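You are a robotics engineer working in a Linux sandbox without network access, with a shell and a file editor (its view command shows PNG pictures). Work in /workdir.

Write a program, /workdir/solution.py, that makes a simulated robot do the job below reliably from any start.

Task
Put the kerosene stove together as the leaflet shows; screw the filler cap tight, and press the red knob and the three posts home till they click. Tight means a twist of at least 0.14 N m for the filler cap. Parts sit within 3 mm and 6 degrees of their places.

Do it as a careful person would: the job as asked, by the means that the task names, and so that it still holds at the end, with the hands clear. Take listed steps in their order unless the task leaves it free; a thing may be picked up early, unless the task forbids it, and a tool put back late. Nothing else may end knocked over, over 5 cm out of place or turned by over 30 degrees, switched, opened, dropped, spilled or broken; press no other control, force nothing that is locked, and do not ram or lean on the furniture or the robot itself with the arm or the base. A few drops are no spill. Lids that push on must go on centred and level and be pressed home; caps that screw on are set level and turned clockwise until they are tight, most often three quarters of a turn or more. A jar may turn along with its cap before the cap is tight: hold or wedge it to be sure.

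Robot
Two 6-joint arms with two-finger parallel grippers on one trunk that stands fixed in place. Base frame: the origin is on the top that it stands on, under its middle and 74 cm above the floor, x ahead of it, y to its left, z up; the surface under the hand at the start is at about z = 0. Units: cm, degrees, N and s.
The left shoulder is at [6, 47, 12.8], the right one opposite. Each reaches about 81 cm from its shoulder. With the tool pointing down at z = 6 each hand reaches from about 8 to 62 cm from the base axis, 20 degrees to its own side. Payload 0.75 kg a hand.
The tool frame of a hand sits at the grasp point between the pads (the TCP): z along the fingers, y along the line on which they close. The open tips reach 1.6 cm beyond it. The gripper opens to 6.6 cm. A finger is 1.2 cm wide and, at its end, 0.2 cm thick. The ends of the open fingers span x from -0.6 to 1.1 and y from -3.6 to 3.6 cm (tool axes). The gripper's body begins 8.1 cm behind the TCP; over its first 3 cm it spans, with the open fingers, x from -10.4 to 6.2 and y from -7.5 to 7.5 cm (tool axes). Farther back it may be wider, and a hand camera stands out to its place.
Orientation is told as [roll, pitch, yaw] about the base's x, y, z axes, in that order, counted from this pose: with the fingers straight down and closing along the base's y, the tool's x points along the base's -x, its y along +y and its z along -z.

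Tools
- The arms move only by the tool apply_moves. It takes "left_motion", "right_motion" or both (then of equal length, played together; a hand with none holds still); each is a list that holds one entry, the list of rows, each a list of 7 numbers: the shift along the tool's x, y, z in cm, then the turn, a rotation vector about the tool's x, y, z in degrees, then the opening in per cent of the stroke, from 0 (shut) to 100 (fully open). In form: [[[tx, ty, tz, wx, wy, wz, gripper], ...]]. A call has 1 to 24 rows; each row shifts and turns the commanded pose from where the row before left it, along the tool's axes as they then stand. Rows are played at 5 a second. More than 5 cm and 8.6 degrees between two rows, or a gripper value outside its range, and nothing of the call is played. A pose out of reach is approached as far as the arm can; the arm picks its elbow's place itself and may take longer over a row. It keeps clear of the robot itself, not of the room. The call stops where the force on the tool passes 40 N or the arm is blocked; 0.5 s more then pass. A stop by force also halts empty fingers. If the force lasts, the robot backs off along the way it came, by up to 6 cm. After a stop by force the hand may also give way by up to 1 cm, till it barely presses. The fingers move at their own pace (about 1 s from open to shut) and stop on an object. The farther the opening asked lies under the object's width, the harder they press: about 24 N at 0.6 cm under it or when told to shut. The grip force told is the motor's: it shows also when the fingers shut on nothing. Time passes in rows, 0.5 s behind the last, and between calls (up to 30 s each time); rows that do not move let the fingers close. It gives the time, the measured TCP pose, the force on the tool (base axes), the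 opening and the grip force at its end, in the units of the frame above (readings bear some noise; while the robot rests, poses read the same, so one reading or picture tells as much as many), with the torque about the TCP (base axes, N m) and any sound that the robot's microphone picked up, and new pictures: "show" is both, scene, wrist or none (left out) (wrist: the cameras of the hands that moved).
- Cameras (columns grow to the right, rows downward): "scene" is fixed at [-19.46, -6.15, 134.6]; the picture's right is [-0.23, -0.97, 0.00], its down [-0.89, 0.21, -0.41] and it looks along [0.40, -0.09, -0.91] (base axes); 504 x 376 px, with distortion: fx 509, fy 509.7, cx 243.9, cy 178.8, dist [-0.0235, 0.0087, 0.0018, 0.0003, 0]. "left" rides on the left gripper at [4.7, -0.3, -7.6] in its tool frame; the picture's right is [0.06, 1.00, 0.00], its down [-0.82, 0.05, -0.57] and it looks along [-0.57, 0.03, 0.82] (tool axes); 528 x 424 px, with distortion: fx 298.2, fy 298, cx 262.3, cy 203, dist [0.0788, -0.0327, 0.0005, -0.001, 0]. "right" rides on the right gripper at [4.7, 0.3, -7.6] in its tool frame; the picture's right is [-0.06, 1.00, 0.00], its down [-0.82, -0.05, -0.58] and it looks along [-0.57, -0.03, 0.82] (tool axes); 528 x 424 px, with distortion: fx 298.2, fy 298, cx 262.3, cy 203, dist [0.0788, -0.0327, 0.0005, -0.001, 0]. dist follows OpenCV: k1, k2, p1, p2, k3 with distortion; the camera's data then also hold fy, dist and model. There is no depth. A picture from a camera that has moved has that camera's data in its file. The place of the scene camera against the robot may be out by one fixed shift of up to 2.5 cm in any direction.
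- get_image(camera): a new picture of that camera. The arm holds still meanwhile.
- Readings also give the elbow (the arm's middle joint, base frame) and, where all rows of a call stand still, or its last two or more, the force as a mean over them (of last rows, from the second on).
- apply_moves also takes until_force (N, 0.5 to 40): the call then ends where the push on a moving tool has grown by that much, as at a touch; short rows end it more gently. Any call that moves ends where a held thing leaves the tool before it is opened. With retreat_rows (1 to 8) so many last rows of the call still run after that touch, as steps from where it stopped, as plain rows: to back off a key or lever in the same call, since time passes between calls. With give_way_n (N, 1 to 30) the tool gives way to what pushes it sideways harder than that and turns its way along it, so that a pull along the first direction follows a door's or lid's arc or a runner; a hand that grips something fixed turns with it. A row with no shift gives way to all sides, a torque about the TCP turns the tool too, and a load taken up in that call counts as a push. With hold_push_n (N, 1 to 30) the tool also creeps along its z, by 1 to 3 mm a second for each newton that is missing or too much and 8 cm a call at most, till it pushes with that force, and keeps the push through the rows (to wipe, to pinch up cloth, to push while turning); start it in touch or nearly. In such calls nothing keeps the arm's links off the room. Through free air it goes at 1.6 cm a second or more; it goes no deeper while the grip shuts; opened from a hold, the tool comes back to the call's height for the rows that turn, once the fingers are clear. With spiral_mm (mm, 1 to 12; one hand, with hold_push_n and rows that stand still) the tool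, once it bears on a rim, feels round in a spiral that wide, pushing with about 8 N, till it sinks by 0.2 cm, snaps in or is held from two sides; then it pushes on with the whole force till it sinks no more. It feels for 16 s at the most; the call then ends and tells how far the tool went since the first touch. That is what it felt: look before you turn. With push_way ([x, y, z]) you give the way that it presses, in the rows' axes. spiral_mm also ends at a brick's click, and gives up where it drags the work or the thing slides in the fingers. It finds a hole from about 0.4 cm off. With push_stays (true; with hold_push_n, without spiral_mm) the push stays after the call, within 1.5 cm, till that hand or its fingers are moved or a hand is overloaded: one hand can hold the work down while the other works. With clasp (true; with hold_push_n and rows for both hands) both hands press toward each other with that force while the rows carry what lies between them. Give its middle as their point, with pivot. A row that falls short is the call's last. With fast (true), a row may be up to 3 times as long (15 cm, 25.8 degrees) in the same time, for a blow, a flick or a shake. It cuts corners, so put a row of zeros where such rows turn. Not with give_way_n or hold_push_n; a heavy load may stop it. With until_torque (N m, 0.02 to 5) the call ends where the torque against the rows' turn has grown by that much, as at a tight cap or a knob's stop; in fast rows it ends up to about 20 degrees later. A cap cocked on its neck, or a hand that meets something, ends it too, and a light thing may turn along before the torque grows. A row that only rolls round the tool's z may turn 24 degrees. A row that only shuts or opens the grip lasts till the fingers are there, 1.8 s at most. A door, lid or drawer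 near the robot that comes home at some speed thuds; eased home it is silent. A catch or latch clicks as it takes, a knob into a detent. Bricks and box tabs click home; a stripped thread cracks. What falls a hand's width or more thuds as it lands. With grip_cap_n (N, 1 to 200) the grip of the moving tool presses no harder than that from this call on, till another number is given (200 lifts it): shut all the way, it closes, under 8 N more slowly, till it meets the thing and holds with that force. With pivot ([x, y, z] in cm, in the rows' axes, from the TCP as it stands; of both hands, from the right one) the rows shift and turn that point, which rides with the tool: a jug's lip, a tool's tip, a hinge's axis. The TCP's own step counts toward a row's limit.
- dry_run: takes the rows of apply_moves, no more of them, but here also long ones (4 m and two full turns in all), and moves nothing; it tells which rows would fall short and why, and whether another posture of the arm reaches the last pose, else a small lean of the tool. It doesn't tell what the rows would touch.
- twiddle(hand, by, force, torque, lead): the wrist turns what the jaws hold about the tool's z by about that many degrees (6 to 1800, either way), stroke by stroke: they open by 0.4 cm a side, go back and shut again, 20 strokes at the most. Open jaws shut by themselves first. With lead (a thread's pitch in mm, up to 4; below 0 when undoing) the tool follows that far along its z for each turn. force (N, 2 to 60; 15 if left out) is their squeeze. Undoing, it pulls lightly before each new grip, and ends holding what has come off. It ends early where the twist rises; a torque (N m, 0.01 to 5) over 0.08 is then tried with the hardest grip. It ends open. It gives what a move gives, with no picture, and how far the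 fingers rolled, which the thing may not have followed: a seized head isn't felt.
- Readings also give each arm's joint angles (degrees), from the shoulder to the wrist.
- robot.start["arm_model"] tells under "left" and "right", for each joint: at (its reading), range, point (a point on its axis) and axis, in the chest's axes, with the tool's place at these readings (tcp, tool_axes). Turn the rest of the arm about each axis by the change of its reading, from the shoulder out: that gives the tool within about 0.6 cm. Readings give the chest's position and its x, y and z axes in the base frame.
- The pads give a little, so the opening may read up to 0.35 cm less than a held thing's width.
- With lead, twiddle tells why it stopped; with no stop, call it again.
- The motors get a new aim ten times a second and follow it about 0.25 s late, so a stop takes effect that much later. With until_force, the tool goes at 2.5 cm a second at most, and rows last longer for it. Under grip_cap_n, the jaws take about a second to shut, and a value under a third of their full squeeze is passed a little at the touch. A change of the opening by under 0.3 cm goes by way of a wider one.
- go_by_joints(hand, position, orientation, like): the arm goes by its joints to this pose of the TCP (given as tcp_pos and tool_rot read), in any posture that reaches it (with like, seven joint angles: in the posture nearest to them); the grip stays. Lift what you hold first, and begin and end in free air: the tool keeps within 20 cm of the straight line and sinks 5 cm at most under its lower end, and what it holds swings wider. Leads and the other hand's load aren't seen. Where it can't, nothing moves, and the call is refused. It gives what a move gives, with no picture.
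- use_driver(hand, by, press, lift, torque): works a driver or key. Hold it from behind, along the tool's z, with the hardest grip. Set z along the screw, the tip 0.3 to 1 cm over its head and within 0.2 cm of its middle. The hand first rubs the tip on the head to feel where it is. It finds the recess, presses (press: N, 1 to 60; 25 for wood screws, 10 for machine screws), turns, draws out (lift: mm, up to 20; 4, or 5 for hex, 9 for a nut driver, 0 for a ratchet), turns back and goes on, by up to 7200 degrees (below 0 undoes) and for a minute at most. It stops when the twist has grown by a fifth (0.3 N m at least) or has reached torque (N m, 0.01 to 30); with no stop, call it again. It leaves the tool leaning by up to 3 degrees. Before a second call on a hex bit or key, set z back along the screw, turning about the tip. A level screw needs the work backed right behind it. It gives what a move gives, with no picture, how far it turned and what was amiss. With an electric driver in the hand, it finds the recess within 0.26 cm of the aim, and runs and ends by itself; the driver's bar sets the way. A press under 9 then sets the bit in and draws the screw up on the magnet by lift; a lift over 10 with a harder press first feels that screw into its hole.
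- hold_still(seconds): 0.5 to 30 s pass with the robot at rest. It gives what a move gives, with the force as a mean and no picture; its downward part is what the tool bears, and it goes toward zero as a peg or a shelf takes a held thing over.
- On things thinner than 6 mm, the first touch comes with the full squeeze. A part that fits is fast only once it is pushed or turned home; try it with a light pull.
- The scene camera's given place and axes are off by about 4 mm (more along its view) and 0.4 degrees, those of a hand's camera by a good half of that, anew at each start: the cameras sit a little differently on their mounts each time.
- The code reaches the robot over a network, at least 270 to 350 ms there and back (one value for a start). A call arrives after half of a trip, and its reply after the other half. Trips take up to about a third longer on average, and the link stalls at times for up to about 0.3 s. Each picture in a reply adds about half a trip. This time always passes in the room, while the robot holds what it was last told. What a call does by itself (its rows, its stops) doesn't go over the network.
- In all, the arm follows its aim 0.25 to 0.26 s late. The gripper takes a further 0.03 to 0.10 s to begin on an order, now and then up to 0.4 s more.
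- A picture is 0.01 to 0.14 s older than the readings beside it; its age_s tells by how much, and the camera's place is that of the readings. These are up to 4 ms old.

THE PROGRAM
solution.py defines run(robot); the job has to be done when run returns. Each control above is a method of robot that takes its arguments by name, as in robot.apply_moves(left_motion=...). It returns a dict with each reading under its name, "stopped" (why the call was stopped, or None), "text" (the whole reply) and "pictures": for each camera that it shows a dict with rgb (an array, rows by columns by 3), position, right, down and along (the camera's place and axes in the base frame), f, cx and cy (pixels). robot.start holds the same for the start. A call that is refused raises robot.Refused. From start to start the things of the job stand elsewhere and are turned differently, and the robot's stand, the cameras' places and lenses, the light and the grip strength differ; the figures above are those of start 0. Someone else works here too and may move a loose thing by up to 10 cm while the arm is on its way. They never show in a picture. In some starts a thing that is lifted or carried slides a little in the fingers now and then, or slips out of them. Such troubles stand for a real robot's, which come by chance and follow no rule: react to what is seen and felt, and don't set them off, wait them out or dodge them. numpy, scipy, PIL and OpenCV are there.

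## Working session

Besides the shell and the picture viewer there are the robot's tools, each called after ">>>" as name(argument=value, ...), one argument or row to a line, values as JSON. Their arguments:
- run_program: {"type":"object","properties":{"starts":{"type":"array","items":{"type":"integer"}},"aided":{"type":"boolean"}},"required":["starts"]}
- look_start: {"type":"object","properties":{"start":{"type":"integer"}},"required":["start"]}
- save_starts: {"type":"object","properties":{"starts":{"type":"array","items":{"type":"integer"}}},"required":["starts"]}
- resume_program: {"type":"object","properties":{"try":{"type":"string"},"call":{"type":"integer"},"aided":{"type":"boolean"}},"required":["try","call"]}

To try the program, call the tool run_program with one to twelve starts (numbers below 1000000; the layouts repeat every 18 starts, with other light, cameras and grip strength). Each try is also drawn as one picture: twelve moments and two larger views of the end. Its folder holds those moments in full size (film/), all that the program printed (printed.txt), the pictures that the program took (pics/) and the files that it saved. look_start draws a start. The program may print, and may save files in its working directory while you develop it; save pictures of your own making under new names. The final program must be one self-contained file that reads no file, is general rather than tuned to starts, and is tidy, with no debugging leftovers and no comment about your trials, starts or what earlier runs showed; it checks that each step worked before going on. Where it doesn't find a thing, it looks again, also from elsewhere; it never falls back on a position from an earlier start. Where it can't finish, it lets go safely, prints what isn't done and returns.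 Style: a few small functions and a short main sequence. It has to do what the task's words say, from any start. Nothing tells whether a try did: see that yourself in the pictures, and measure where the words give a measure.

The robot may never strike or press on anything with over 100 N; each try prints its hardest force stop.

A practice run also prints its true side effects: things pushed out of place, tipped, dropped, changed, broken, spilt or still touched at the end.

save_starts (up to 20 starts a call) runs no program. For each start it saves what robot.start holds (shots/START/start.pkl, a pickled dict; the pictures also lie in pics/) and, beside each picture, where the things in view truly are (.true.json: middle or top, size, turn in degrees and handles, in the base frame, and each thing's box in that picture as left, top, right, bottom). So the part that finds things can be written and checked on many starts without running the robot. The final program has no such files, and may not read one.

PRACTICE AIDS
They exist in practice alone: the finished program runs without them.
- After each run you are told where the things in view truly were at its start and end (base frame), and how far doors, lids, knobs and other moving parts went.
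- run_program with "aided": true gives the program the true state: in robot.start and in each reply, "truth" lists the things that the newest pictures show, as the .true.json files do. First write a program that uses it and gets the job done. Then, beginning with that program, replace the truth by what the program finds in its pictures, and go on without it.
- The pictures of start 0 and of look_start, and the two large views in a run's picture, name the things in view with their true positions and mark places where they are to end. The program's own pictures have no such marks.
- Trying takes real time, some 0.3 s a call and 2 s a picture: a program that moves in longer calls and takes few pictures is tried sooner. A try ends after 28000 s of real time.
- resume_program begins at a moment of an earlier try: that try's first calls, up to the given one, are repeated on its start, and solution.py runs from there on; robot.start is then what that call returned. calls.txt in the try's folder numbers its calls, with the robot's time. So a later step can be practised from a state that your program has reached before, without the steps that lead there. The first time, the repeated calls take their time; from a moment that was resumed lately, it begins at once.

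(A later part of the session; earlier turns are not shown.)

>>> run_program(
  starts=[90,91,75,77,82,84,86,89],
  aided=true,
)

```text
start 90: the program ran to its end; ended at 1319 s after 657 calls; force stops 0; side effects: none; picture: runs/016_start90/film.png
truly, at the start (base frame, cm): stove tank middle [33.0, -18.0, 4.3], turned -90.0 degrees; wick tube middle [22.1, 17.0, 3.1], turned 70.0 degrees; wick tube middle [20.4, 12.3, 3.1], turned 70.0 degrees; wick tube middle [18.7, 7.6, 3.1], turned 70.0 degrees; wick tube middle [17.0, 2.9, 3.1], turned 70.0 degrees; wick tube middle [24.6, 10.8, 3.1], turned 70.0 degrees; wick tube middle [22.9, 6.1, 3.1], turned 70.0 degrees; burner plate middle [48.1, 1.1, 1.0], turned -87.0 degrees; narrow sleeve middle [45.3, 14.3, 3.6], turned 122.0 degrees; wide sleeve middle [40.2, -58.4, 3.6], turned 91.0 degrees; heat shield middle [25.9, -55.4, 3.0], turned 92.0 degrees; flame spreader middle [51.9, -18.3, 1.2], turned 93.0 degrees; pot ring middle [42.8, -40.0, 1.2], turned -84.0 degrees; steel post middle [30.5, 12.4, 7.2], turned 70.0 degrees; steel post middle [28.5, 6.7, 7.2], turned 70.0 degrees; steel post middle [26.5, 1.1, 7.2], turned 70.0 degrees
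truly, at the end (base frame, cm): stove tank middle [32.9, -18.0, 4.3], turned -90.0 degrees; wick tube middle [32.9, -21.5, 7.6], turned 133.0 degrees; burner plate middle [32.9, -18.0, 9.6], turned -89.0 degrees; narrow sleeve middle [32.9, -18.1, 12.5], turned 63.0 degrees; wide sleeve middle [32.9, -18.1, 12.5], turned 107.0 degrees; heat shield middle [33.0, -18.0, 11.9], turned 169.0 degrees; flame spreader middle [32.8, -18.0, 16.6], turned 79.0 degrees; pot ring middle [32.9, -18.0, 18.4], turned 30.0 degrees; steel post middle [24.8, -18.1, 11.7], turned 0.0 degrees; steel post middle [37.0, -25.0, 11.7], turned 121.0 degrees; filler cap middle [28.9, -11.2, 6.2], turned 69.0 degrees; wick knob middle [29.0, -24.9, 6.4], turned 138.0 degrees; cinnamon cup middle [40.7, 47.5, 2.0], turned 90.0 degrees; coriander cup middle [32.3, 47.2, 2.0], turned 90.0 degrees; cardamom cup middle [32.7, 39.2, 2.0], turned 90.0 degrees; cup lid middle [41.0, 39.3, 0.6], turned 90.0 degrees

start 91: the program ran to its end; ended at 2090 s after 1166 calls; force stops 0; side effects: none; picture: runs/016_start91/film.png
truly, at the start (base frame, cm): stove tank middle [33.0, -28.0, 4.3], turned -90.0 degrees; wick tube middle [15.7, 1.5, 3.1], turned 115.0 degrees; wick tube middle [17.8, -3.1, 3.1], turned 115.0 degrees; wick tube middle [19.9, -7.6, 3.1], turned 115.0 degrees; wick tube middle [22.0, -12.2, 3.1], turned 115.0 degrees; wick tube middle [21.9, -1.2, 3.1], turned 115.0 degrees; wick tube middle [24.0, -5.7, 3.1], turned 115.0 degrees; burner plate middle [42.6, -9.1, 1.0], turned -95.0 degrees; narrow sleeve middle [49.7, 3.8, 3.6], turned 99.0 degrees; wide sleeve middle [49.2, -68.4, 3.6], turned 75.0 degrees; heat shield middle [20.3, -63.5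, 3.0], turned 96.0 degrees; flame spreader middle [48.5, -32.9, 1.2], turned 118.0 degrees; pot ring middle [37.4, -49.6, 1.2], turned -88.0 degrees; steel post middle [25.0, 4.1, 7.2], turned 115.0 degrees; steel post middle [27.5, -1.4, 7.2], turned 115.0 degrees; steel post middle [30.0, -6.8, 7.2], turned 115.0 degrees
truly, at the end (base frame, cm): stove tank middle [32.9, -28.1, 4.3], turned -90.0 degrees; burner plate middle [32.9, -28.0, 9.6], turned -149.0 degrees; narrow sleeve middle [32.9, -28.0, 12.5], turned 102.0 degrees; wide sleeve middle [32.9, -28.1, 12.5], turned 78.0 degrees; heat shield middle [33.0, -28.0, 11.9], turned -173.0 degrees; flame spreader middle [32.9, -28.0, 16.6], turned 88.0 degrees; pot ring middle [37.4, -49.6, 1.2], turned -88.0 degrees; steel post middle [25.0, 4.0, 7.2], turned 115.0 degrees; steel post middle [27.5, -1.5, 7.2], turned 115.0 degrees; steel post middle [29.9, -6.8, 7.2], turned 126.0 degrees; filler cap middle [28.9, -21.2, 6.2], turned 64.0 degrees; wick knob middle [29.0, -34.9, 6.4], turned 104.0 degrees; cinnamon cup middle [40.7, 37.5, 2.0], turned 90.0 degrees; coriander cup middle [32.3, 37.2, 2.0], turned 90.0 degrees; round spice box middle [33.5, 54.0, 1.8], turned -90.0 degrees; chilli cup middle [24.0, 38.0, 2.0], turned 90.0 degrees
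Stopped: the post was not found. Not fitted: post, post, post, ring.

start 75: the program ran to its end; ended at 1347 s after 642 calls; force stops 0; side effects: none; picture: runs/016_start75/film.png
truly, at the start (base frame, cm): stove tank middle [33.0, -18.0, 4.3], turned -90.0 degrees; wick tube middle [24.5, 12.1, 3.1], turned 85.0 degrees; wick tube middle [24.0, 7.1, 3.1], turned 85.0 degrees; wick tube middle [23.6, 2.1, 3.1], turned 85.0 degrees; wick tube middle [23.1, -2.8, 3.1], turned 85.0 degrees; wick tube middle [28.5, 6.7, 3.1], turned 85.0 degrees; wick tube middle [28.0, 1.7, 3.1], turned 85.0 degrees; burner plate middle [45.2, 0.9, 1.0], turned -89.0 degrees; narrow sleeve middle [43.5, 14.3, 3.6], turned 92.0 degrees; wide sleeve middle [42.3, -55.4, 3.6], turned 93.0 degrees; heat shield middle [21.7, -56.7, 3.0], turned 88.0 degrees; flame spreader middle [48.4, -14.1, 1.2], turned 107.0 degrees; pot ring middle [41.5, -39.3, 1.2], turned -91.0 degrees; steel post middle [33.8, 9.7, 7.2], turned 85.0 degrees; steel post middle [33.2, 3.8, 7.2], turned 85.0 degrees; steel post middle [32.7, -2.2, 7.2], turned 85.0 degrees
truly, at the end (base frame, cm): stove tank middle [32.9, -18.1, 4.3], turned -89.0 degrees; wick tube middle [29.9, -16.5, 7.6], turned 61.0 degrees; burner plate middle [32.8, -18.1, 9.6], turned -149.0 degrees; narrow sleeve middle [32.8, -18.2, 12.5], turned 77.0 degrees; wide sleeve middle [32.8, -18.1, 12.5], turned 140.0 degrees; heat shield middle [32.9, -18.2, 11.9], turned -179.0 degrees; flame spreader middle [32.9, -18.2, 16.6], turned 87.0 degrees; pot ring middle [32.8, -18.0, 18.4], turned 30.0 degrees; steel post middle [24.8, -18.2, 11.7], turned 17.0 degrees; steel post middle [37.0, -25.1, 11.7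], turned 151.0 degrees; steel post middle [36.8, -11.0, 11.7], turned 77.0 degrees; filler cap middle [28.8, -11.3, 6.2], turned -23.0 degrees; wick knob middle [29.0, -25.0, 6.4], turned 102.0 degrees; cinnamon cup middle [40.7, 47.5, 2.0], turned 90.0 degrees; coriander cup middle [32.3, 47.2, 2.0], turned 90.0 degrees; cardamom cup middle [32.7, 39.2, 2.0], turned 90.0 degrees

start 77: the program ran to its end; ended at 1585 s after 815 calls; force stops 0; side effects: none; picture: runs/016_start77/film.png
truly, at the start (base frame, cm): stove tank middle [31.5, -18.6, 4.3], turned -88.0 degrees; wick tube middle [19.2, 16.5, 3.1], turned 72.0 degrees; wick tube middle [17.7, 11.7, 3.1], turned 72.0 degrees; wick tube middle [16.1, 7.0, 3.1], turned 72.0 degrees; wick tube middle [14.5, 2.2, 3.1], turned 72.0 degrees; wick tube middle [21.9, 10.3, 3.1], turned 72.0 degrees; wick tube middle [20.4, 5.6, 3.1], turned 72.0 degrees; burner plate middle [43.9, 1.3, 1.0], turned -93.0 degrees; narrow sleeve middle [44.7, 15.9, 3.6], turned 78.0 degrees; wide sleeve middle [40.0, -57.9, 3.6], turned 104.0 degrees; heat shield middle [21.9, -56.8, 3.0], turned 101.0 degrees; flame spreader middle [49.3, -20.5, 1.2], turned 113.0 degrees; pot ring middle [42.3, -40.8, 1.2], turned -90.0 degrees; steel post middle [27.8, 12.0, 7.2], turned 72.0 degrees; steel post middle [25.9, 6.3, 7.2], turned 72.0 degrees; steel post middle [24.0, 0.7, 7.2], turned 72.0 degrees
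truly, at the end (base frame, cm): stove tank middle [31.4, -18.6, 4.3], turned -88.0 degrees; burner plate middle [31.3, -18.7, 9.6], turned -87.0 degrees; narrow sleeve middle [31.4, -18.7, 12.5], turned -10.0 degrees; wide sleeve middle [31.4, -18.7, 12.5], turned 149.0 degrees; heat shield middle [31.3, -18.7, 11.9], turned -155.0 degrees; flame spreader middle [31.4, -18.7, 16.6], turned 82.0 degrees; pot ring middle [31.4, -18.5, 18.4], turned 33.0 degrees; steel post middle [23.3, -19.0, 11.7], turned 2.0 degrees; steel post middle [35.8, -25.5, 11.7], turned 123.0 degrees; steel post middle [35.2, -11.5, 11.7], turned -89.0 degrees; filler cap middle [27.2, -12.0, 6.2], turned 13.0 degrees; wick knob middle [27.8, -25.7, 6.4], turned 152.0 degrees; cinnamon cup middle [40.7, 47.5, 2.0], turned 90.0 degrees; coriander cup middle [32.3, 47.2, 2.0], turned 90.0 degrees; cardamom cup middle [32.7, 39.2, 2.0], turned 90.0 degrees; cup lid middle [41.0, 39.3, 0.6], turned 90.0 degrees

start 82: the program ran to its end; ended at 1405 s after 718 calls; force stops 0; side effects: none; picture: runs/016_start82/film.png
truly, at the start (base frame, cm): stove tank middle [33.0, -18.0, 4.3], turned -90.0 degrees; wick tube middle [18.5, 16.3, 3.1], turned 85.0 degrees; wick tube middle [18.0, 11.3, 3.1], turned 85.0 degrees; wick tube middle [17.6, 6.4, 3.1], turned 85.0 degrees; wick tube middle [17.2, 1.4, 3.1], turned 85.0 degrees; wick tube middle [22.5, 11.0, 3.1], turned 85.0 degrees; wick tube middle [22.1, 6.0, 3.1], turned 85.0 degrees; burner plate middle [40.5, 1.3, 1.0], turned -91.0 degrees; narrow sleeve middle [43.8, 16.2, 3.6], turned 86.0 degrees; wide sleeve middle [43.7, -58.9, 3.6], turned 83.0 degrees; heat shield middle [24.8, -54.5, 3.0],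 turned 98.0 degrees; flame spreader middle [48.8, -16.1, 1.2], turned 59.0 degrees; pot ring middle [44.6, -40.3, 1.2], turned -93.0 degrees; steel post middle [27.8, 14.0, 7.2], turned 85.0 degrees; steel post middle [27.3, 8.0, 7.2], turned 85.0 degrees; steel post middle [26.7, 2.1, 7.2], turned 85.0 degrees
truly, at the end (base frame, cm): stove tank middle [33.0, -17.9, 4.3], turned -90.0 degrees; burner plate middle [33.0, -18.0, 9.6], turned -151.0 degrees; narrow sleeve middle [33.0, -17.9, 12.5], turned -5.0 degrees; wide sleeve middle [32.9, -18.0, 12.5], turned -128.0 degrees; heat shield middle [33.1, -18.0, 11.9], turned -171.0 degrees; flame spreader middle [32.9, -17.9, 16.6], turned 45.0 degrees; pot ring middle [33.0, -17.9, 18.4], turned 30.0 degrees; steel post middle [24.9, -17.9, 11.7], turned 14.0 degrees; steel post middle [37.0, -25.0, 11.7], turned 134.0 degrees; filler cap middle [29.1, -11.1, 6.2], turned 49.0 degrees; cinnamon cup middle [40.7, 47.5, 2.0], turned 90.0 degrees; coriander cup middle [32.3, 47.2, 2.0], turned 90.0 degrees; cardamom cup middle [32.7, 39.2, 2.0], turned 90.0 degrees; cup lid middle [41.0, 39.3, 0.6], turned 90.0 degrees; chilli cup middle [24.0, 48.0, 2.0], turned 90.0 degrees; pepper cup middle [24.5, 39.5, 2.0], turned 90.0 degrees

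start 84: the program ran to its end; ended at 1320 s after 721 calls; force stops 0; side effects: none; picture: runs/016_start84/film.png
truly, at the start (base frame, cm): stove tank middle [33.0, -28.0, 4.3], turned -90.0 degrees; burner plate middle [43.3, -10.0, 1.0], turned -94.0 degrees; narrow sleeve middle [37.9, 3.1, 3.6], turned 126.0 degrees; wide sleeve middle [41.7, -68.2, 3.6], turned 106.0 degrees; heat shield middle [20.3, -63.4, 3.0], turned 87.0 degrees; flame spreader middle [50.0, -33.9, 1.2], turned 91.0 degrees; pot ring middle [43.0, -50.3, 1.2], turned -88.0 degrees; steel post middle [25.5, 0.2, 7.2], turned 73.0 degrees; steel post middle [23.8, -5.6, 7.2], turned 73.0 degrees; steel post middle [22.0, -11.3, 7.2], turned 73.0 degrees; filler cap middle [22.1, -45.6, 0.9], turned 111.0 degrees; cinnamon cup middle [40.7, 37.5, 2.0], turned 90.0 degrees; round spice box middle [33.5, 54.0, 1.8], turned -90.0 degrees; coriander cup middle [32.3, 37.2, 2.0], turned 90.0 degrees; chilli cup middle [24.0, 38.0, 2.0], turned 90.0 degrees; cardamom cup middle [32.7, 29.2, 2.0], turned 90.0 degrees
truly, at the end (base frame, cm): stove tank middle [33.0, -28.0, 4.3], turned -90.0 degrees; burner plate middle [33.0, -28.0, 9.6], turned -151.0 degrees; narrow sleeve middle [32.9, -28.1, 12.5], turned -9.0 degrees; wide sleeve middle [32.9, -28.0, 12.5], turned 166.0 degrees; heat shield middle [33.0, -28.1, 11.9], turned 161.0 degrees; flame spreader middle [33.0, -28.0, 16.6], turned 60.0 degrees; pot ring middle [33.0, -28.1, 18.4], turned 30.0 degrees; steel post middle [37.0, -35.0, 11.7], turned 119.0 degrees; filler cap middle [29.0, -21.2, 6.2], turned 140.0 degrees; cinnamon cup middle [40.7, 37.5, 2.0], turned 90.0 degrees; round spice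 box middle [33.5, 54.0, 1.8], turned -90.0 degrees; coriander cup middle [32.3, 37.2, 2.0], turned 90.0 degrees; chilli cup middle [24.0, 38.0, 2.0], turned 90.0 degrees; cardamom cup middle [32.7, 29.2, 2.0], turned 90.0 degrees; cup lid middle [41.0, 29.3, 0.6], turned 90.0 degrees; leaflet middle [65.8, 54.0, 13.3], turned -90.0 degrees

start 86: the program ran to its end; ended at 1416 s after 706 calls; force stops 0; side effects: none; picture: runs/016_start86/film.png
truly, at the start (base frame, cm): stove tank middle [33.0, -18.0, 4.3], turned -90.0 degrees; wick tube middle [24.8, 12.5, 3.1], turned 89.0 degrees; wick tube middle [24.7, 7.5, 3.1], turned 89.0 degrees; wick tube middle [24.6, 2.5, 3.1], turned 89.0 degrees; wick tube middle [24.5, -2.5, 3.1], turned 89.0 degrees; wick tube middle [29.2, 7.4, 3.1], turned 89.0 degrees; wick tube middle [29.1, 2.4, 3.1], turned 89.0 degrees; burner plate middle [46.6, 0.7, 1.0], turned -98.0 degrees; narrow sleeve middle [41.8, 12.9, 3.6], turned 56.0 degrees; wide sleeve middle [47.1, -58.2, 3.6], turned 91.0 degrees; heat shield middle [21.8, -55.3, 3.0], turned 109.0 degrees; flame spreader middle [48.7, -22.4, 1.2], turned 93.0 degrees; pot ring middle [39.5, -40.0, 1.2], turned -90.0 degrees; steel post middle [34.3, 10.8, 7.2], turned 89.0 degrees; steel post middle [34.2, 4.8, 7.2], turned 89.0 degrees; steel post middle [34.1, -1.2, 7.2], turned 89.0 degrees
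truly, at the end (base frame, cm): stove tank middle [33.0, -18.0, 4.3], turned -90.0 degrees; wick tube middle [33.0, -14.5, 7.6], turned -75.0 degrees; wick tube middle [33.0, -21.4, 7.6], turned -178.0 degrees; burner plate middle [32.8, -17.9, 9.6], turned -150.0 degrees; narrow sleeve middle [32.9, -18.0, 12.5], turned 71.0 degrees; wide sleeve middle [32.9, -18.0, 12.5], turned 138.0 degrees; heat shield middle [32.9, -18.0, 11.9], turned -144.0 degrees; flame spreader middle [33.0, -18.0, 16.6], turned 49.0 degrees; pot ring middle [33.0, -17.9, 18.4], turned 30.0 degrees; steel post middle [24.9, -18.0, 11.7], turned 32.0 degrees; steel post middle [37.0, -25.0, 11.7], turned 76.0 degrees; steel post middle [37.0, -10.9, 11.7], turned 76.0 degrees; cinnamon cup middle [40.7, 47.5, 2.0], turned 90.0 degrees; coriander cup middle [32.3, 47.2, 2.0], turned 90.0 degrees; cardamom cup middle [32.7, 39.2, 2.0], turned 90.0 degrees; cup lid middle [41.0, 39.3, 0.6], turned 90.0 degrees

start 89: the program ran to its end; ended at 1510 s after 785 calls; force stops 0; side effects: none; picture: runs/016_start89/film.png
truly, at the start (base frame, cm): stove tank middle [32.7, -18.5, 4.3], turned -88.0 degrees; wick tube middle [9.7, 8.6, 3.1], turned 126.0 degrees; wick tube middle [12.6, 4.6, 3.1], turned 126.0 degrees; wick tube middle [15.6, 0.6, 3.1], turned 126.0 degrees; wick tube middle [18.5, -3.5, 3.1], turned 126.0 degrees; wick tube middle [16.3, 7.3, 3.1], turned 126.0 degrees; wick tube middle [19.2, 3.2, 3.1], turned 126.0 degrees; burner plate middle [44.7, 0.6, 1.0], turned -85.0 degrees; narrow sleeve middle [39.0, 12.2, 3.6], turned 96.0 degrees; wide sleeve middle [43.5, -57.5, 3.6], turned 67.0 degrees; heat shield middle [22.3, -57.9, 3.0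], turned 90.0 degrees; flame spreader middle [48.6, -25.5, 1.2], turned 94.0 degrees; pot ring middle [39.5, -40.0, 1.2], turned -90.0 degrees; steel post middle [18.2, 13.0, 7.2], turned 126.0 degrees; steel post middle [21.8, 8.2, 7.2], turned 126.0 degrees; steel post middle [25.3, 3.4, 7.2], turned 126.0 degrees
truly, at the end (base frame, cm): stove tank middle [32.8, -18.3, 4.3], turned -89.0 degrees; burner plate middle [32.8, -18.3, 9.6], turned -89.0 degrees; narrow sleeve middle [32.8, -18.4, 12.5], turned -145.0 degrees; wide sleeve middle [32.8, -18.4, 12.5], turned 113.0 degrees; heat shield middle [32.9, -18.2, 11.9], turned -178.0 degrees; flame spreader middle [32.8, -18.3, 16.6], turned 69.0 degrees; pot ring middle [32.8, -18.3, 18.4], turned 31.0 degrees; steel post middle [24.7, -18.4, 11.7], turned 46.0 degrees; steel post middle [36.9, -25.3, 11.7], turned 165.0 degrees; filler cap middle [28.7, -11.5, 6.2], turned 136.0 degrees; cinnamon cup middle [40.7, 47.5, 2.0], turned 90.0 degrees; coriander cup middle [32.3, 47.2, 2.0], turned 90.0 degrees; cardamom cup middle [32.7, 39.2, 2.0], turned 90.0 degrees; cup lid middle [41.0, 39.3, 0.6], turned 90.0 degrees; chilli cup middle [24.0, 48.0, 2.0], turned 90.0 degrees; pepper cup middle [24.5, 39.5, 2.0], turned 90.0 degrees
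```

```bash
cd /workdir; for r in runs/016_*; do echo "== $r"; grep -E "TROUBLE|Trace|Error" $r/log.txt | cut -c1-100; done
```

```text
== runs/016_start75
[298 649] TROUBLE the tube has caught on a rim
== runs/016_start77
[189 391] TROUBLE the tube has caught on a rim
[249 504] TROUBLE the tube has caught on a rim
[262 524] TROUBLE the tube has caught on a rim
[274 542] TROUBLE the tube has caught on a rim
[397 783] TROUBLE the plate has not gone home
[619 1224] TROUBLE the post has caught on a rim
[631 1245] TROUBLE the post has caught on a rim
[647 1271] TROUBLE the post has caught on a rim
[665 1299] TROUBLE the post has caught on a rim
[683 1327] TROUBLE the post has caught on a rim
== runs/016_start82
[424 849] TROUBLE the wide sleeve has not gone home
[637 1266] TROUBLE the post has caught on a rim
[649 1287] TROUBLE the post has caught on a rim
[664 1312] TROUBLE the post has caught on a rim
== runs/016_start84
[276 472] TROUBLE the tube has caught on a rim
[502 900] TROUBLE the wide sleeve has not gone home
[526 933] TROUBLE the wide sleeve has not gone home
== runs/016_start86
[432 878] TROUBLE the wide sleeve has not gone home
[574 1169] TROUBLE the post has caught on a rim
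[640 1297] TROUBLE the post has caught on a rim
[658 1326] TROUBLE the post has caught on a rim
== runs/016_start89
[92 166] TROUBLE the knob has caught on a rim
[213 419] TROUBLE the tube has caught on a rim
[225 436] TROUBLE the tube has caught on a rim
[238 455] TROUBLE the tube has caught on a rim
[321 615] TROUBLE the tube has caught on a rim
[356 680] TROUBLE the tube has caught on a rim
[371 708] TROUBLE the tube has caught on a rim
[573 1106] TROUBLE the fingers missed the narrow sleeve
[581 1119] TROUBLE the narrow sleeve is not where it was
== runs/016_start90
[346 709] TROUBLE the plate has not gone home
== runs/016_start91
[234 485] TROUBLE the tube has caught on a rim
[273 555] TROUBLE the tube has caught on a rim
[558 1133] TROUBLE the post has left the fingers
[626 1236] TROUBLE the post was not found
[693 1345] TROUBLE the post was not found
[760 1452] TROUBLE the post was not found
[827 1558] TROUBLE the post was not found
[894 1661] TROUBLE the post was not found
[961 1765] TROUBLE the post was not found
[1028 1869] TROUBLE the post was not found
[1095 1973] TROUBLE the post was not found
[1162 2078] TROUBLE the post was not found
```

```bash
cd /workdir && grep -B16 -A32 "has left the fingers" runs/016_start91/log.txt | cut -c1-260; python3 dev/ins.py '016*' post | cut -c1-300
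```

```text
[551 1112]    burner narrow sleeve 0.58 40 [-0.04  0.03  0.    0.17 -0.15]
[551 1112]    burner spreader 0.64 178 [-0.03 -0.08  0.    0.18 -0.14]
[551 1112]    tank [ 32.14 -28.49   0.05] 0.19 0.25
[551 1112] check 0.64 178 [-0.05 -0.02 -0.02  0.35 -0.22 -0.  ]
[551 1112] view 127 check 0.64
[551 1112] TRUE [('stove tank', 32.9, -28.1, 0.0, 0), ('burner plate', 32.9, -28.0, 8.6, 0), ('narrow sleeve', 32.9, -28.0, 8.9, 0), ('wide sleeve', 32.9, -28.1, 8.9, 0), ('heat shield', 33.0, -28.0, 8.9, 0), ('flame spreader', 32.9, -28.0, 15.4, 0)]
[551 1112] CHECKPOINT 551 post
[551 1112] grasp post cost 1.45 lean 8.0 heading 68.61 [29.48 -7.16  0.5 ]
[553 1122]    play 17 miss [ 0.08  0.76 -0.55 -0.1   0.11 -0.23] cm [ 0.1   0.22 -0.31] w 6.6 F [-2.4, -3.3, -0.9]
[554 1123] rack 0.49 387 [-0.1  -0.15  0.02  0.03 -0.01  1.04] far 0.49
[554 1123] found 0.43 126 [-0.04 -0.05  0.01  0.07 -0.28 -0.  ]
[554 1123] view 128 pre post 0.43
[555 1126]    play 2 miss [-0.04  0.2   0.21  0.18  0.04  0.1 ] cm [-0.07 -0.06 -0.28] w 3.0 F [-2.5, -0.7, 1.3]
[556 1128]    play 3 miss [-0.06  0.49 -0.39 -0.17  0.18  0.1 ] cm [ 0.15  0.05 -0.2 ] w 3.0 F [0.4, 0.4, 1.4]
[556 1128] at grip [-0.07 -0.12  0.2   0.11  0.3   0.1 ]
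[557 1131] closed 1.08 21.0 off [ 0.02 -0.08  0.4   0.11  0.3   0.09]
[558 1133] TROUBLE the post has left the fingers
[559 1134]   >> apply_moves stopped in row 1 (right hand): the held thing left the tool; the commanded pose is now the measured one
[560 1136]    play 1 miss [-0.34  0.13 -0.09  0.2   0.66  0.19] cm [-0.17  0.13 -0.03] w 6.6 F [0.8, -0.6, -1.8]
[562 1138]    play 2 miss [-0.13 -0.45 -0.36  0.2   0.67 -0.04] cm [-0.27  0.01  0.45] w 6.6 F [0.4, 0.1, 1.7]
[565 1145]    play 22 miss [-0.13 -0.27  0.3  -0.17  0.12 -0.24] cm [-0.22 -0.04  0.03] w 0.0 F [0.2, -0.5, 1.0]
[568 1149]    play 6 miss [-0.17 -0.05 -0.21  0.29 -0.09  0.23] cm [0.06 0.01 0.1 ] w 0.0 F [-2.3, -1.1, -1.3]
[571 1153]    play 6 miss [-0.07  0.06 -0.04 -0.1   0.23 -0.07] cm [-0.02 -0.08  0.02] w 0.0 F [0.1, 0.5, 1.2]
[574 1157]    play 6 miss [ 0.23  0.14 -0.29  0.33 -0.1   0.35] cm [-0.02  0.25  0.04] w 0.0 F [0.6, 0.1, -0.4]
[577 1161]    play 6 miss [-0.19  0.18  0.12 -0.11  0.05 -0.08] cm [ 0.11 -0.05 -0.12] w 0.0 F [2.0, 2.8, 1.9]
[580 1165]    play 6 miss [ 0.21 -0.22 -0.5   0.05  0.07  0.09] cm [-0.11  0.05  0.31] w 0.0 F [0.6, 1.8, 0.6]
[583 1170]    play 9 miss [ 0.2   0.07  0.29 -0.44 -0.11 -0.3 ] cm [-0.01 -0.01 -0.19] w 0.0 F [-1.9, -5.6, -3.2]
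[586 1174]    play 5 miss [-0.06 -0.3   0.26  0.03 -0.12  0.21] cm [-0.01 -0.09  0.1 ] w 0.0 F [-0.2, 1.2, -0.4]
[589 1178]    play 5 miss [-0.06  0.16  0.09 -0.12  0.1  -0.24] cm [ 0.05 -0.07 -0.16] w 0.0 F [-4.0, -3.3, -4.3]
[592 1182]    play 7 miss [-0.31 -0.12  0.    0.11  0.06 -0.01] cm [ 0.02 -0.21  0.09] w 0.0 F [-3.0, -1.7, -2.0]
[595 1186]    play 8 miss [-0.3   0.35  0.6  -0.13 -0.2  -0.29] cm [-0.03 -0.27 -0.56] w 0.0 F [2.9, -1.0, 2.5]
[596 1187]    fits [(0.5, 0.222, 32, -28)]
[596 1187]    fits [(0.49, 0.143, 22, -4)]
[596 1187]    fits [(0.57, 0.245, 36, -50)]
[596 1187] survey tank (array([ 32.2 , -28.42]), 0)
[596 1187] survey ring (array([ 36.44, -49.75]), 2)
[596 1187] survey rack (array([22.34, -3.92]), 25)
[596 1187]    fits [(0.23, 0.011, 47, 27), (0.29, 0.014, 53, 24), (0.17, 0.006, 48, 22), (0.32, 0.016, 56, 28), (0.44, 0.01, 45, 24)]
[596 1187] survey post None
[598 1197]    play 9 miss [ 0.01 -0.27  0.29  0.05 -0.17  0.19] cm [-0.09  0.04 -0.  ] w 0.0 F [3.9, -1.6, 2.5]
[601 1201]    play 6 miss [ 0.05 -0.13 -0.33 -0.12  0.   -0.13] cm [ 0.04 -0.    0.21] w 0.0 F [-2.2, -0.6, -1.3]
[604 1206]    play 6 miss [-0.22  0.05 -0.11  0.37  0.11  0.29] cm [0.   0.01 0.03] w 0.0 F [0.5, 0.1, 1.8]
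[607 1210]    play 6 miss [ 0.39  0.29 -0.17 -0.25 -0.07  0.15] cm [ 0.    0.19 -0.08] w 0.0 F [3.2, 2.9, 2.6]
[610 1214]    play 6 miss [ 0.32 -0.33  0.38  0.12  0.1   0.03] cm [-0.26 -0.14  0.01] w 0.0 F [1.4, 0.7, -0.1]
[613 1218]    play 6 miss [-0.    0.12 -0.44 -0.19 -0.13 -0.02] cm [0.06 0.19 0.12] w 0.0 F [0.4, -2.4, -2.1]
[616 1223]    play 12 miss [ 0.17 -0.13  0.29 -0.19 -0.32 -0.41] cm [-0.06  0.04 -0.04] w 0.0 F [-2.6, -5.6, -2.7]
[619 1227]    play 5 miss [-0.11  0.79 -1.46 -0.    1.02  0.15] cm [0.15 0.05 0.1 ] w 0.0 F [-3.3, -3.0, -1.6]
[622 1231]    play 7 miss [-0.17  0.36  0.73 -0.1  -0.43 -0.23] cm [ 0.15 -0.11 -0.66] w 0.0 F [5.7, 3.7, 3.0]
[625 1236]    play 8 miss [-0.37  0.24 -0.88  0.32  0.79 -0.13] cm [-0.03 -0.19  0.25] w 0.0 F [-2.1, -0.3, -4.0]

start75 c555 L16.0 loads -0.06,-0.00,0.2 -0.02,-0.03,-0.1 -0.02,-0.01,-0.1 trim [0.05, 0.02] | -0.04 -0.03 0.89 F1.3 | -0.06 0.01 0.01 F4.8 CHK 0.49 -0.03 -0.04 0.01
start75 c578 L16.0 loads -0.03,0.02,-0.0 -0.00,0.01,0.0 -0.00,-0.01,0.0 trim [0.03, 0.05] | 0.03 -0.05 0.76 F0.8 | 0.01 -0.01 -0.06 F6.7 CHK 0.64 -0. 0.01 -0.01
start75 c602 L24.0 loads -0.02,0.03,-0.4 -0.01,-0.00,0.0 0.01,0.00,-0.0 trim [0.02, 0.03] | 0.06 0.07 0.91 F4.2 | 0.06 -0.01 -0.04 F4.8 CHK 0.57 0.01 -0.01 -0.01
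start77 c619 L16.0 loads -0.02,0.02,-0.0 0.01,0.00,0.0 -0.00,-0.00,0.0 trim [0.04, 0.01] | 0.27 0.06 1.16 F6.7 XX aught on a rim
start77 c631 L16.0 loads -0.01,-0.00,-1.0 0.01,0.00,-0.1 -0.00,0.00,-0.0 trim [-0.05, -0.03] | 0.30 0.13 1.17 F7.5 XX aught on a rim
start77 c647 L16.0 loads -0.01,0.00,-0.8 -0.00,-0.01,-0.2 0.01,0.00,0.1 trim [0.05, 0.02] | 0.35 0.14 1.18 F8.0 XX aught on a rim
start77 c665 L16.0 loads -0.02,0.02,-0.2 0.02,-0.01,-0.9 -0.00,-0.00,-0.1 trim [0.16, 0.02] | 0.19 0.13 1.18 F6.6 XX aught on a rim
start77 c683 L16.0 loads -0.01,0.01,-0.5 -0.02,0.00,0.5 0.01,-0.02,-0.9 trim [0.12, 0.1] | 0.21 0.08 1.15 F5.6 XX aught on a rim
start77 c742 L8.0 loads -0.09,0.00,-0.0 -0.02,-0.04,-0.0 -0.01,-0.04,-0.0 trim [-0.02, -0.0] | -0.04 0.02 0.67 F0.8 | -0.02 0.09 0.02 F9.9 CHK 0.7 0.06 0. 0.
start77 c762 L16.0 loads -0.06,0.10,0.1 -0.01,0.00,0.0 -0.02,-0.01,-0.1 trim [-0.01, 0.01] | 0.03 -0.03 0.90 F4.1 | -0.01 0.08 -0.06 F7.6 CHK 0.72 0. 0.01 -0.02
start77 c783 L24.0 loads 0.08,0.11,-0.3 0.02,-0.01,0.2 0.02,0.00,0.2 trim [-0.0, 0.02] | 0.02 0.03 0.71 F1.6 | 0.06 0.07 -0.03 F5.1 CHK 0.62 0.03 0.01 -0.06
start82 c585 L16.0 loads -0.07,-0.04,2.2 -0.02,-0.08,-1.5 -0.04,-0.02,-0.1 trim [-0.08, -0.03] | -0.02 -0.07 0.69 F1.6 | -0.03 -0.07 -0.01 F5.4 CHK 0.5 -0.03 -0.05 0.01
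start82 c610 L24.0 loads -0.10,-0.07,-0.2 -0.04,-0.03,0.2 -0.01,-0.00,-0.0 trim [0.05, -0.0] | 0.07 -0.01 0.87 F3.1 | 0.12 0.01 -0.02 F4.7 CHK 0.76 -0.01 -0.02 0.04
start82 c637 L32.0 loads -0.12,-0.07,0.9 -0.04,-0.01,-0.1 -0.02,0.01,-0.5 trim [-0.01, -0.07] | 0.17 0.11 0.96 F6.9 XX aught on a rim
start82 c649 L32.0 loads -0.05,0.03,-0.9 -0.02,0.00,-0.2 0.01,-0.00,-0.0 trim [-0.02, -0.02] | 0.06 0.07 0.97 F6.3 XX aught on a rim
start82 c664 L32.0 loads -0.04,0.02,-0.7 -0.00,-0.00,0.1 0.01,-0.00,0.0 trim [0.02, 0.04] | 0.11 0.11 0.98 F7.5 XX aught on a rim
start82 c680 L32.0 loads -0.01,0.01,-0.3 -0.00,0.00,0.0 0.02,-0.00,0.1 trim [-0.02, 0.04] | 0.02 -0.01 0.67 F1.4 | 0.08 -0.05 -0.01 F6.1 CHK 0.63 0. -0.05 -0.04
start84 c636 L8.0 loads -0.04,-0.02,1.1 -0.00,-0.01,-0.1 -0.00,0.00,0.0 trim [-0.02, -0.02] | -0.03 0.11 0.68 F1.1 | -0.03 -0.02 0.01 F7.9 CHK 0.63 -0.01 0.01 0.1
start84 c658 L8.0 loads 0.04,-0.10,1.5 -0.03,-0.00,-0.1 -0.03,-0.02,-0.1 trim [0.02, 0.01] | -0.02 -0.07 0.93 F2.1 | 0.04 0.01 0.01 F7.2 CHK 0.66 -0.03 -0.05 0.07
start84 c684 L8.0 loads 0.01,-0.08,1.1 -0.04,-0.01,0.9 -0.00,0.02,-0.0 trim [-0.06, 0.01] | 0.04 -0.04 0.67 F2.1 | -0.01 0.03 0.07 F11.3 CHK 0.67 -0.02 -0.02 0.07
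start86 c574 L16.0 loads -0.03,-0.06,0.0 -0.02,-0.02,-0.1 -0.02,-0.02,-0.1 trim [0.03, -0.02] | 0.07 0.15 1.02 F3.1 XX aught on a rim
start86 c592 L16.0 loads -0.04,-0.03,-0.1 -0.01,-0.01,-0.1 -0.01,-0.01,-0.1 trim [-0.06, 0.04] | 0.00 -0.07 0.33 F1.3 | 0.05 0.00 -0.08 F7.2 CHK 0.53 -0.01 -0.03 -0.03
start86 c618 L16.0 loads -0.03,0.01,0.6 -0.02,-0.03,-0.1 -0.02,-0.02,-0.1 trim [-0.09, 0.03] | 0.15 -0.01 0.58 F1.0 | 0.01 -0.00 0.01 F7.1 CHK 0.57 0.01 0. 0.
start86 c640 L32.0 loads -0.05,-0.08,-0.3 -0.05,0.01,-0.6 -0.02,0.01,-0.3 trim [0.05, 0.02] | 0.16 0.23 1.02 F6.3 XX aught on a rim
start86 c658 L32.0 loads -0.01,0.01,-1.2 -0.02,0.01,-0.2 -0.00,-0.00,-0.1 trim [0.07, -0.02] | 0.32 0.22 1.08 F10.1 XX aught on a rim
start86 c672 L32.0 loads 0.03,0.00,-1.8 -0.02,0.01,-0.4 -0.00,-0.00,-0.1 trim [0.05, 0.0] | 0.04 -0.01 0.57 F1.5 | 0.13 0.01 0.04 F8.8 CHK 0.56 0.01 0. -0.09
start89 c698 L16.0 loads -0.02,-0.06,0.5 -0.00,-0.01,-0.1 -0.00,0.00,0.0 trim [0.03, -0.01] | 0.05 0.08 0.96 F2.6 | 0.04 -0.04 -0.01 F4.3 CHK 0.52 -0.03 -0.13 0.03
start89 c727 L16.0 loads -0.05,-0.02,0.6 -0.00,0.01,-0.2 0.02,0.01,0.1 0.02,0.01,0.1 trim [0.1, 0.07] | -0.03 0.03 0.63 F-0.5 | -0.09 0.00 -0.02 F6.4 CHK 0.68 -0.02 0.05 0.08
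start89 c747 L24.0 loads -0.09,-0.03,0.2 -0.02,-0.01,-0.1 -0.02,0.00,-0.2 trim [-0.01, -0.01] | 0.03 -0.00 0.72 F0.7 | 0.05 0.04 -0.02 F5.4 CHK 0.59 -0. -0.03 0.01
start90 c569 L16.0 loads -0.01,-0.06,0.4 -0.01,-0.01,-0.1 -0.01,-0.01,-0.1 trim [-0.04, -0.01] | 0.09 0.08 0.70 F1.3 | 0.02 0.02 0.07 F1.3 CHK 0.66 -0. -0.05 -0.05
start90 c593 L16.0 loads 0.01,-0.04,0.4 -0.03,-0.01,0.2 -0.01,-0.02,-0.3 trim [-0.05, -0.02] | -0.03 0.01 0.62 F1.1 | -0.04 -0.10 -0.06 F9.5 CHK 0.68 -0. 0.04 -0.01
start90 c619 L32.0 loads -0.08,-0.11,-0.4 -0.02,0.01,-0.1 -0.01,0.01,-0.2 trim [-0.04, -0.05] | 0.05 -0.03 0.59 F1.0 | 0.06 0.03 -0.03 F5.3 CHK 0.65 0.02 0.01 -0.06 XX ft the fingers XX  was not found XX  was not found XX  was not found XX  was not found XX  was not found XX  was not found XX  was n
```

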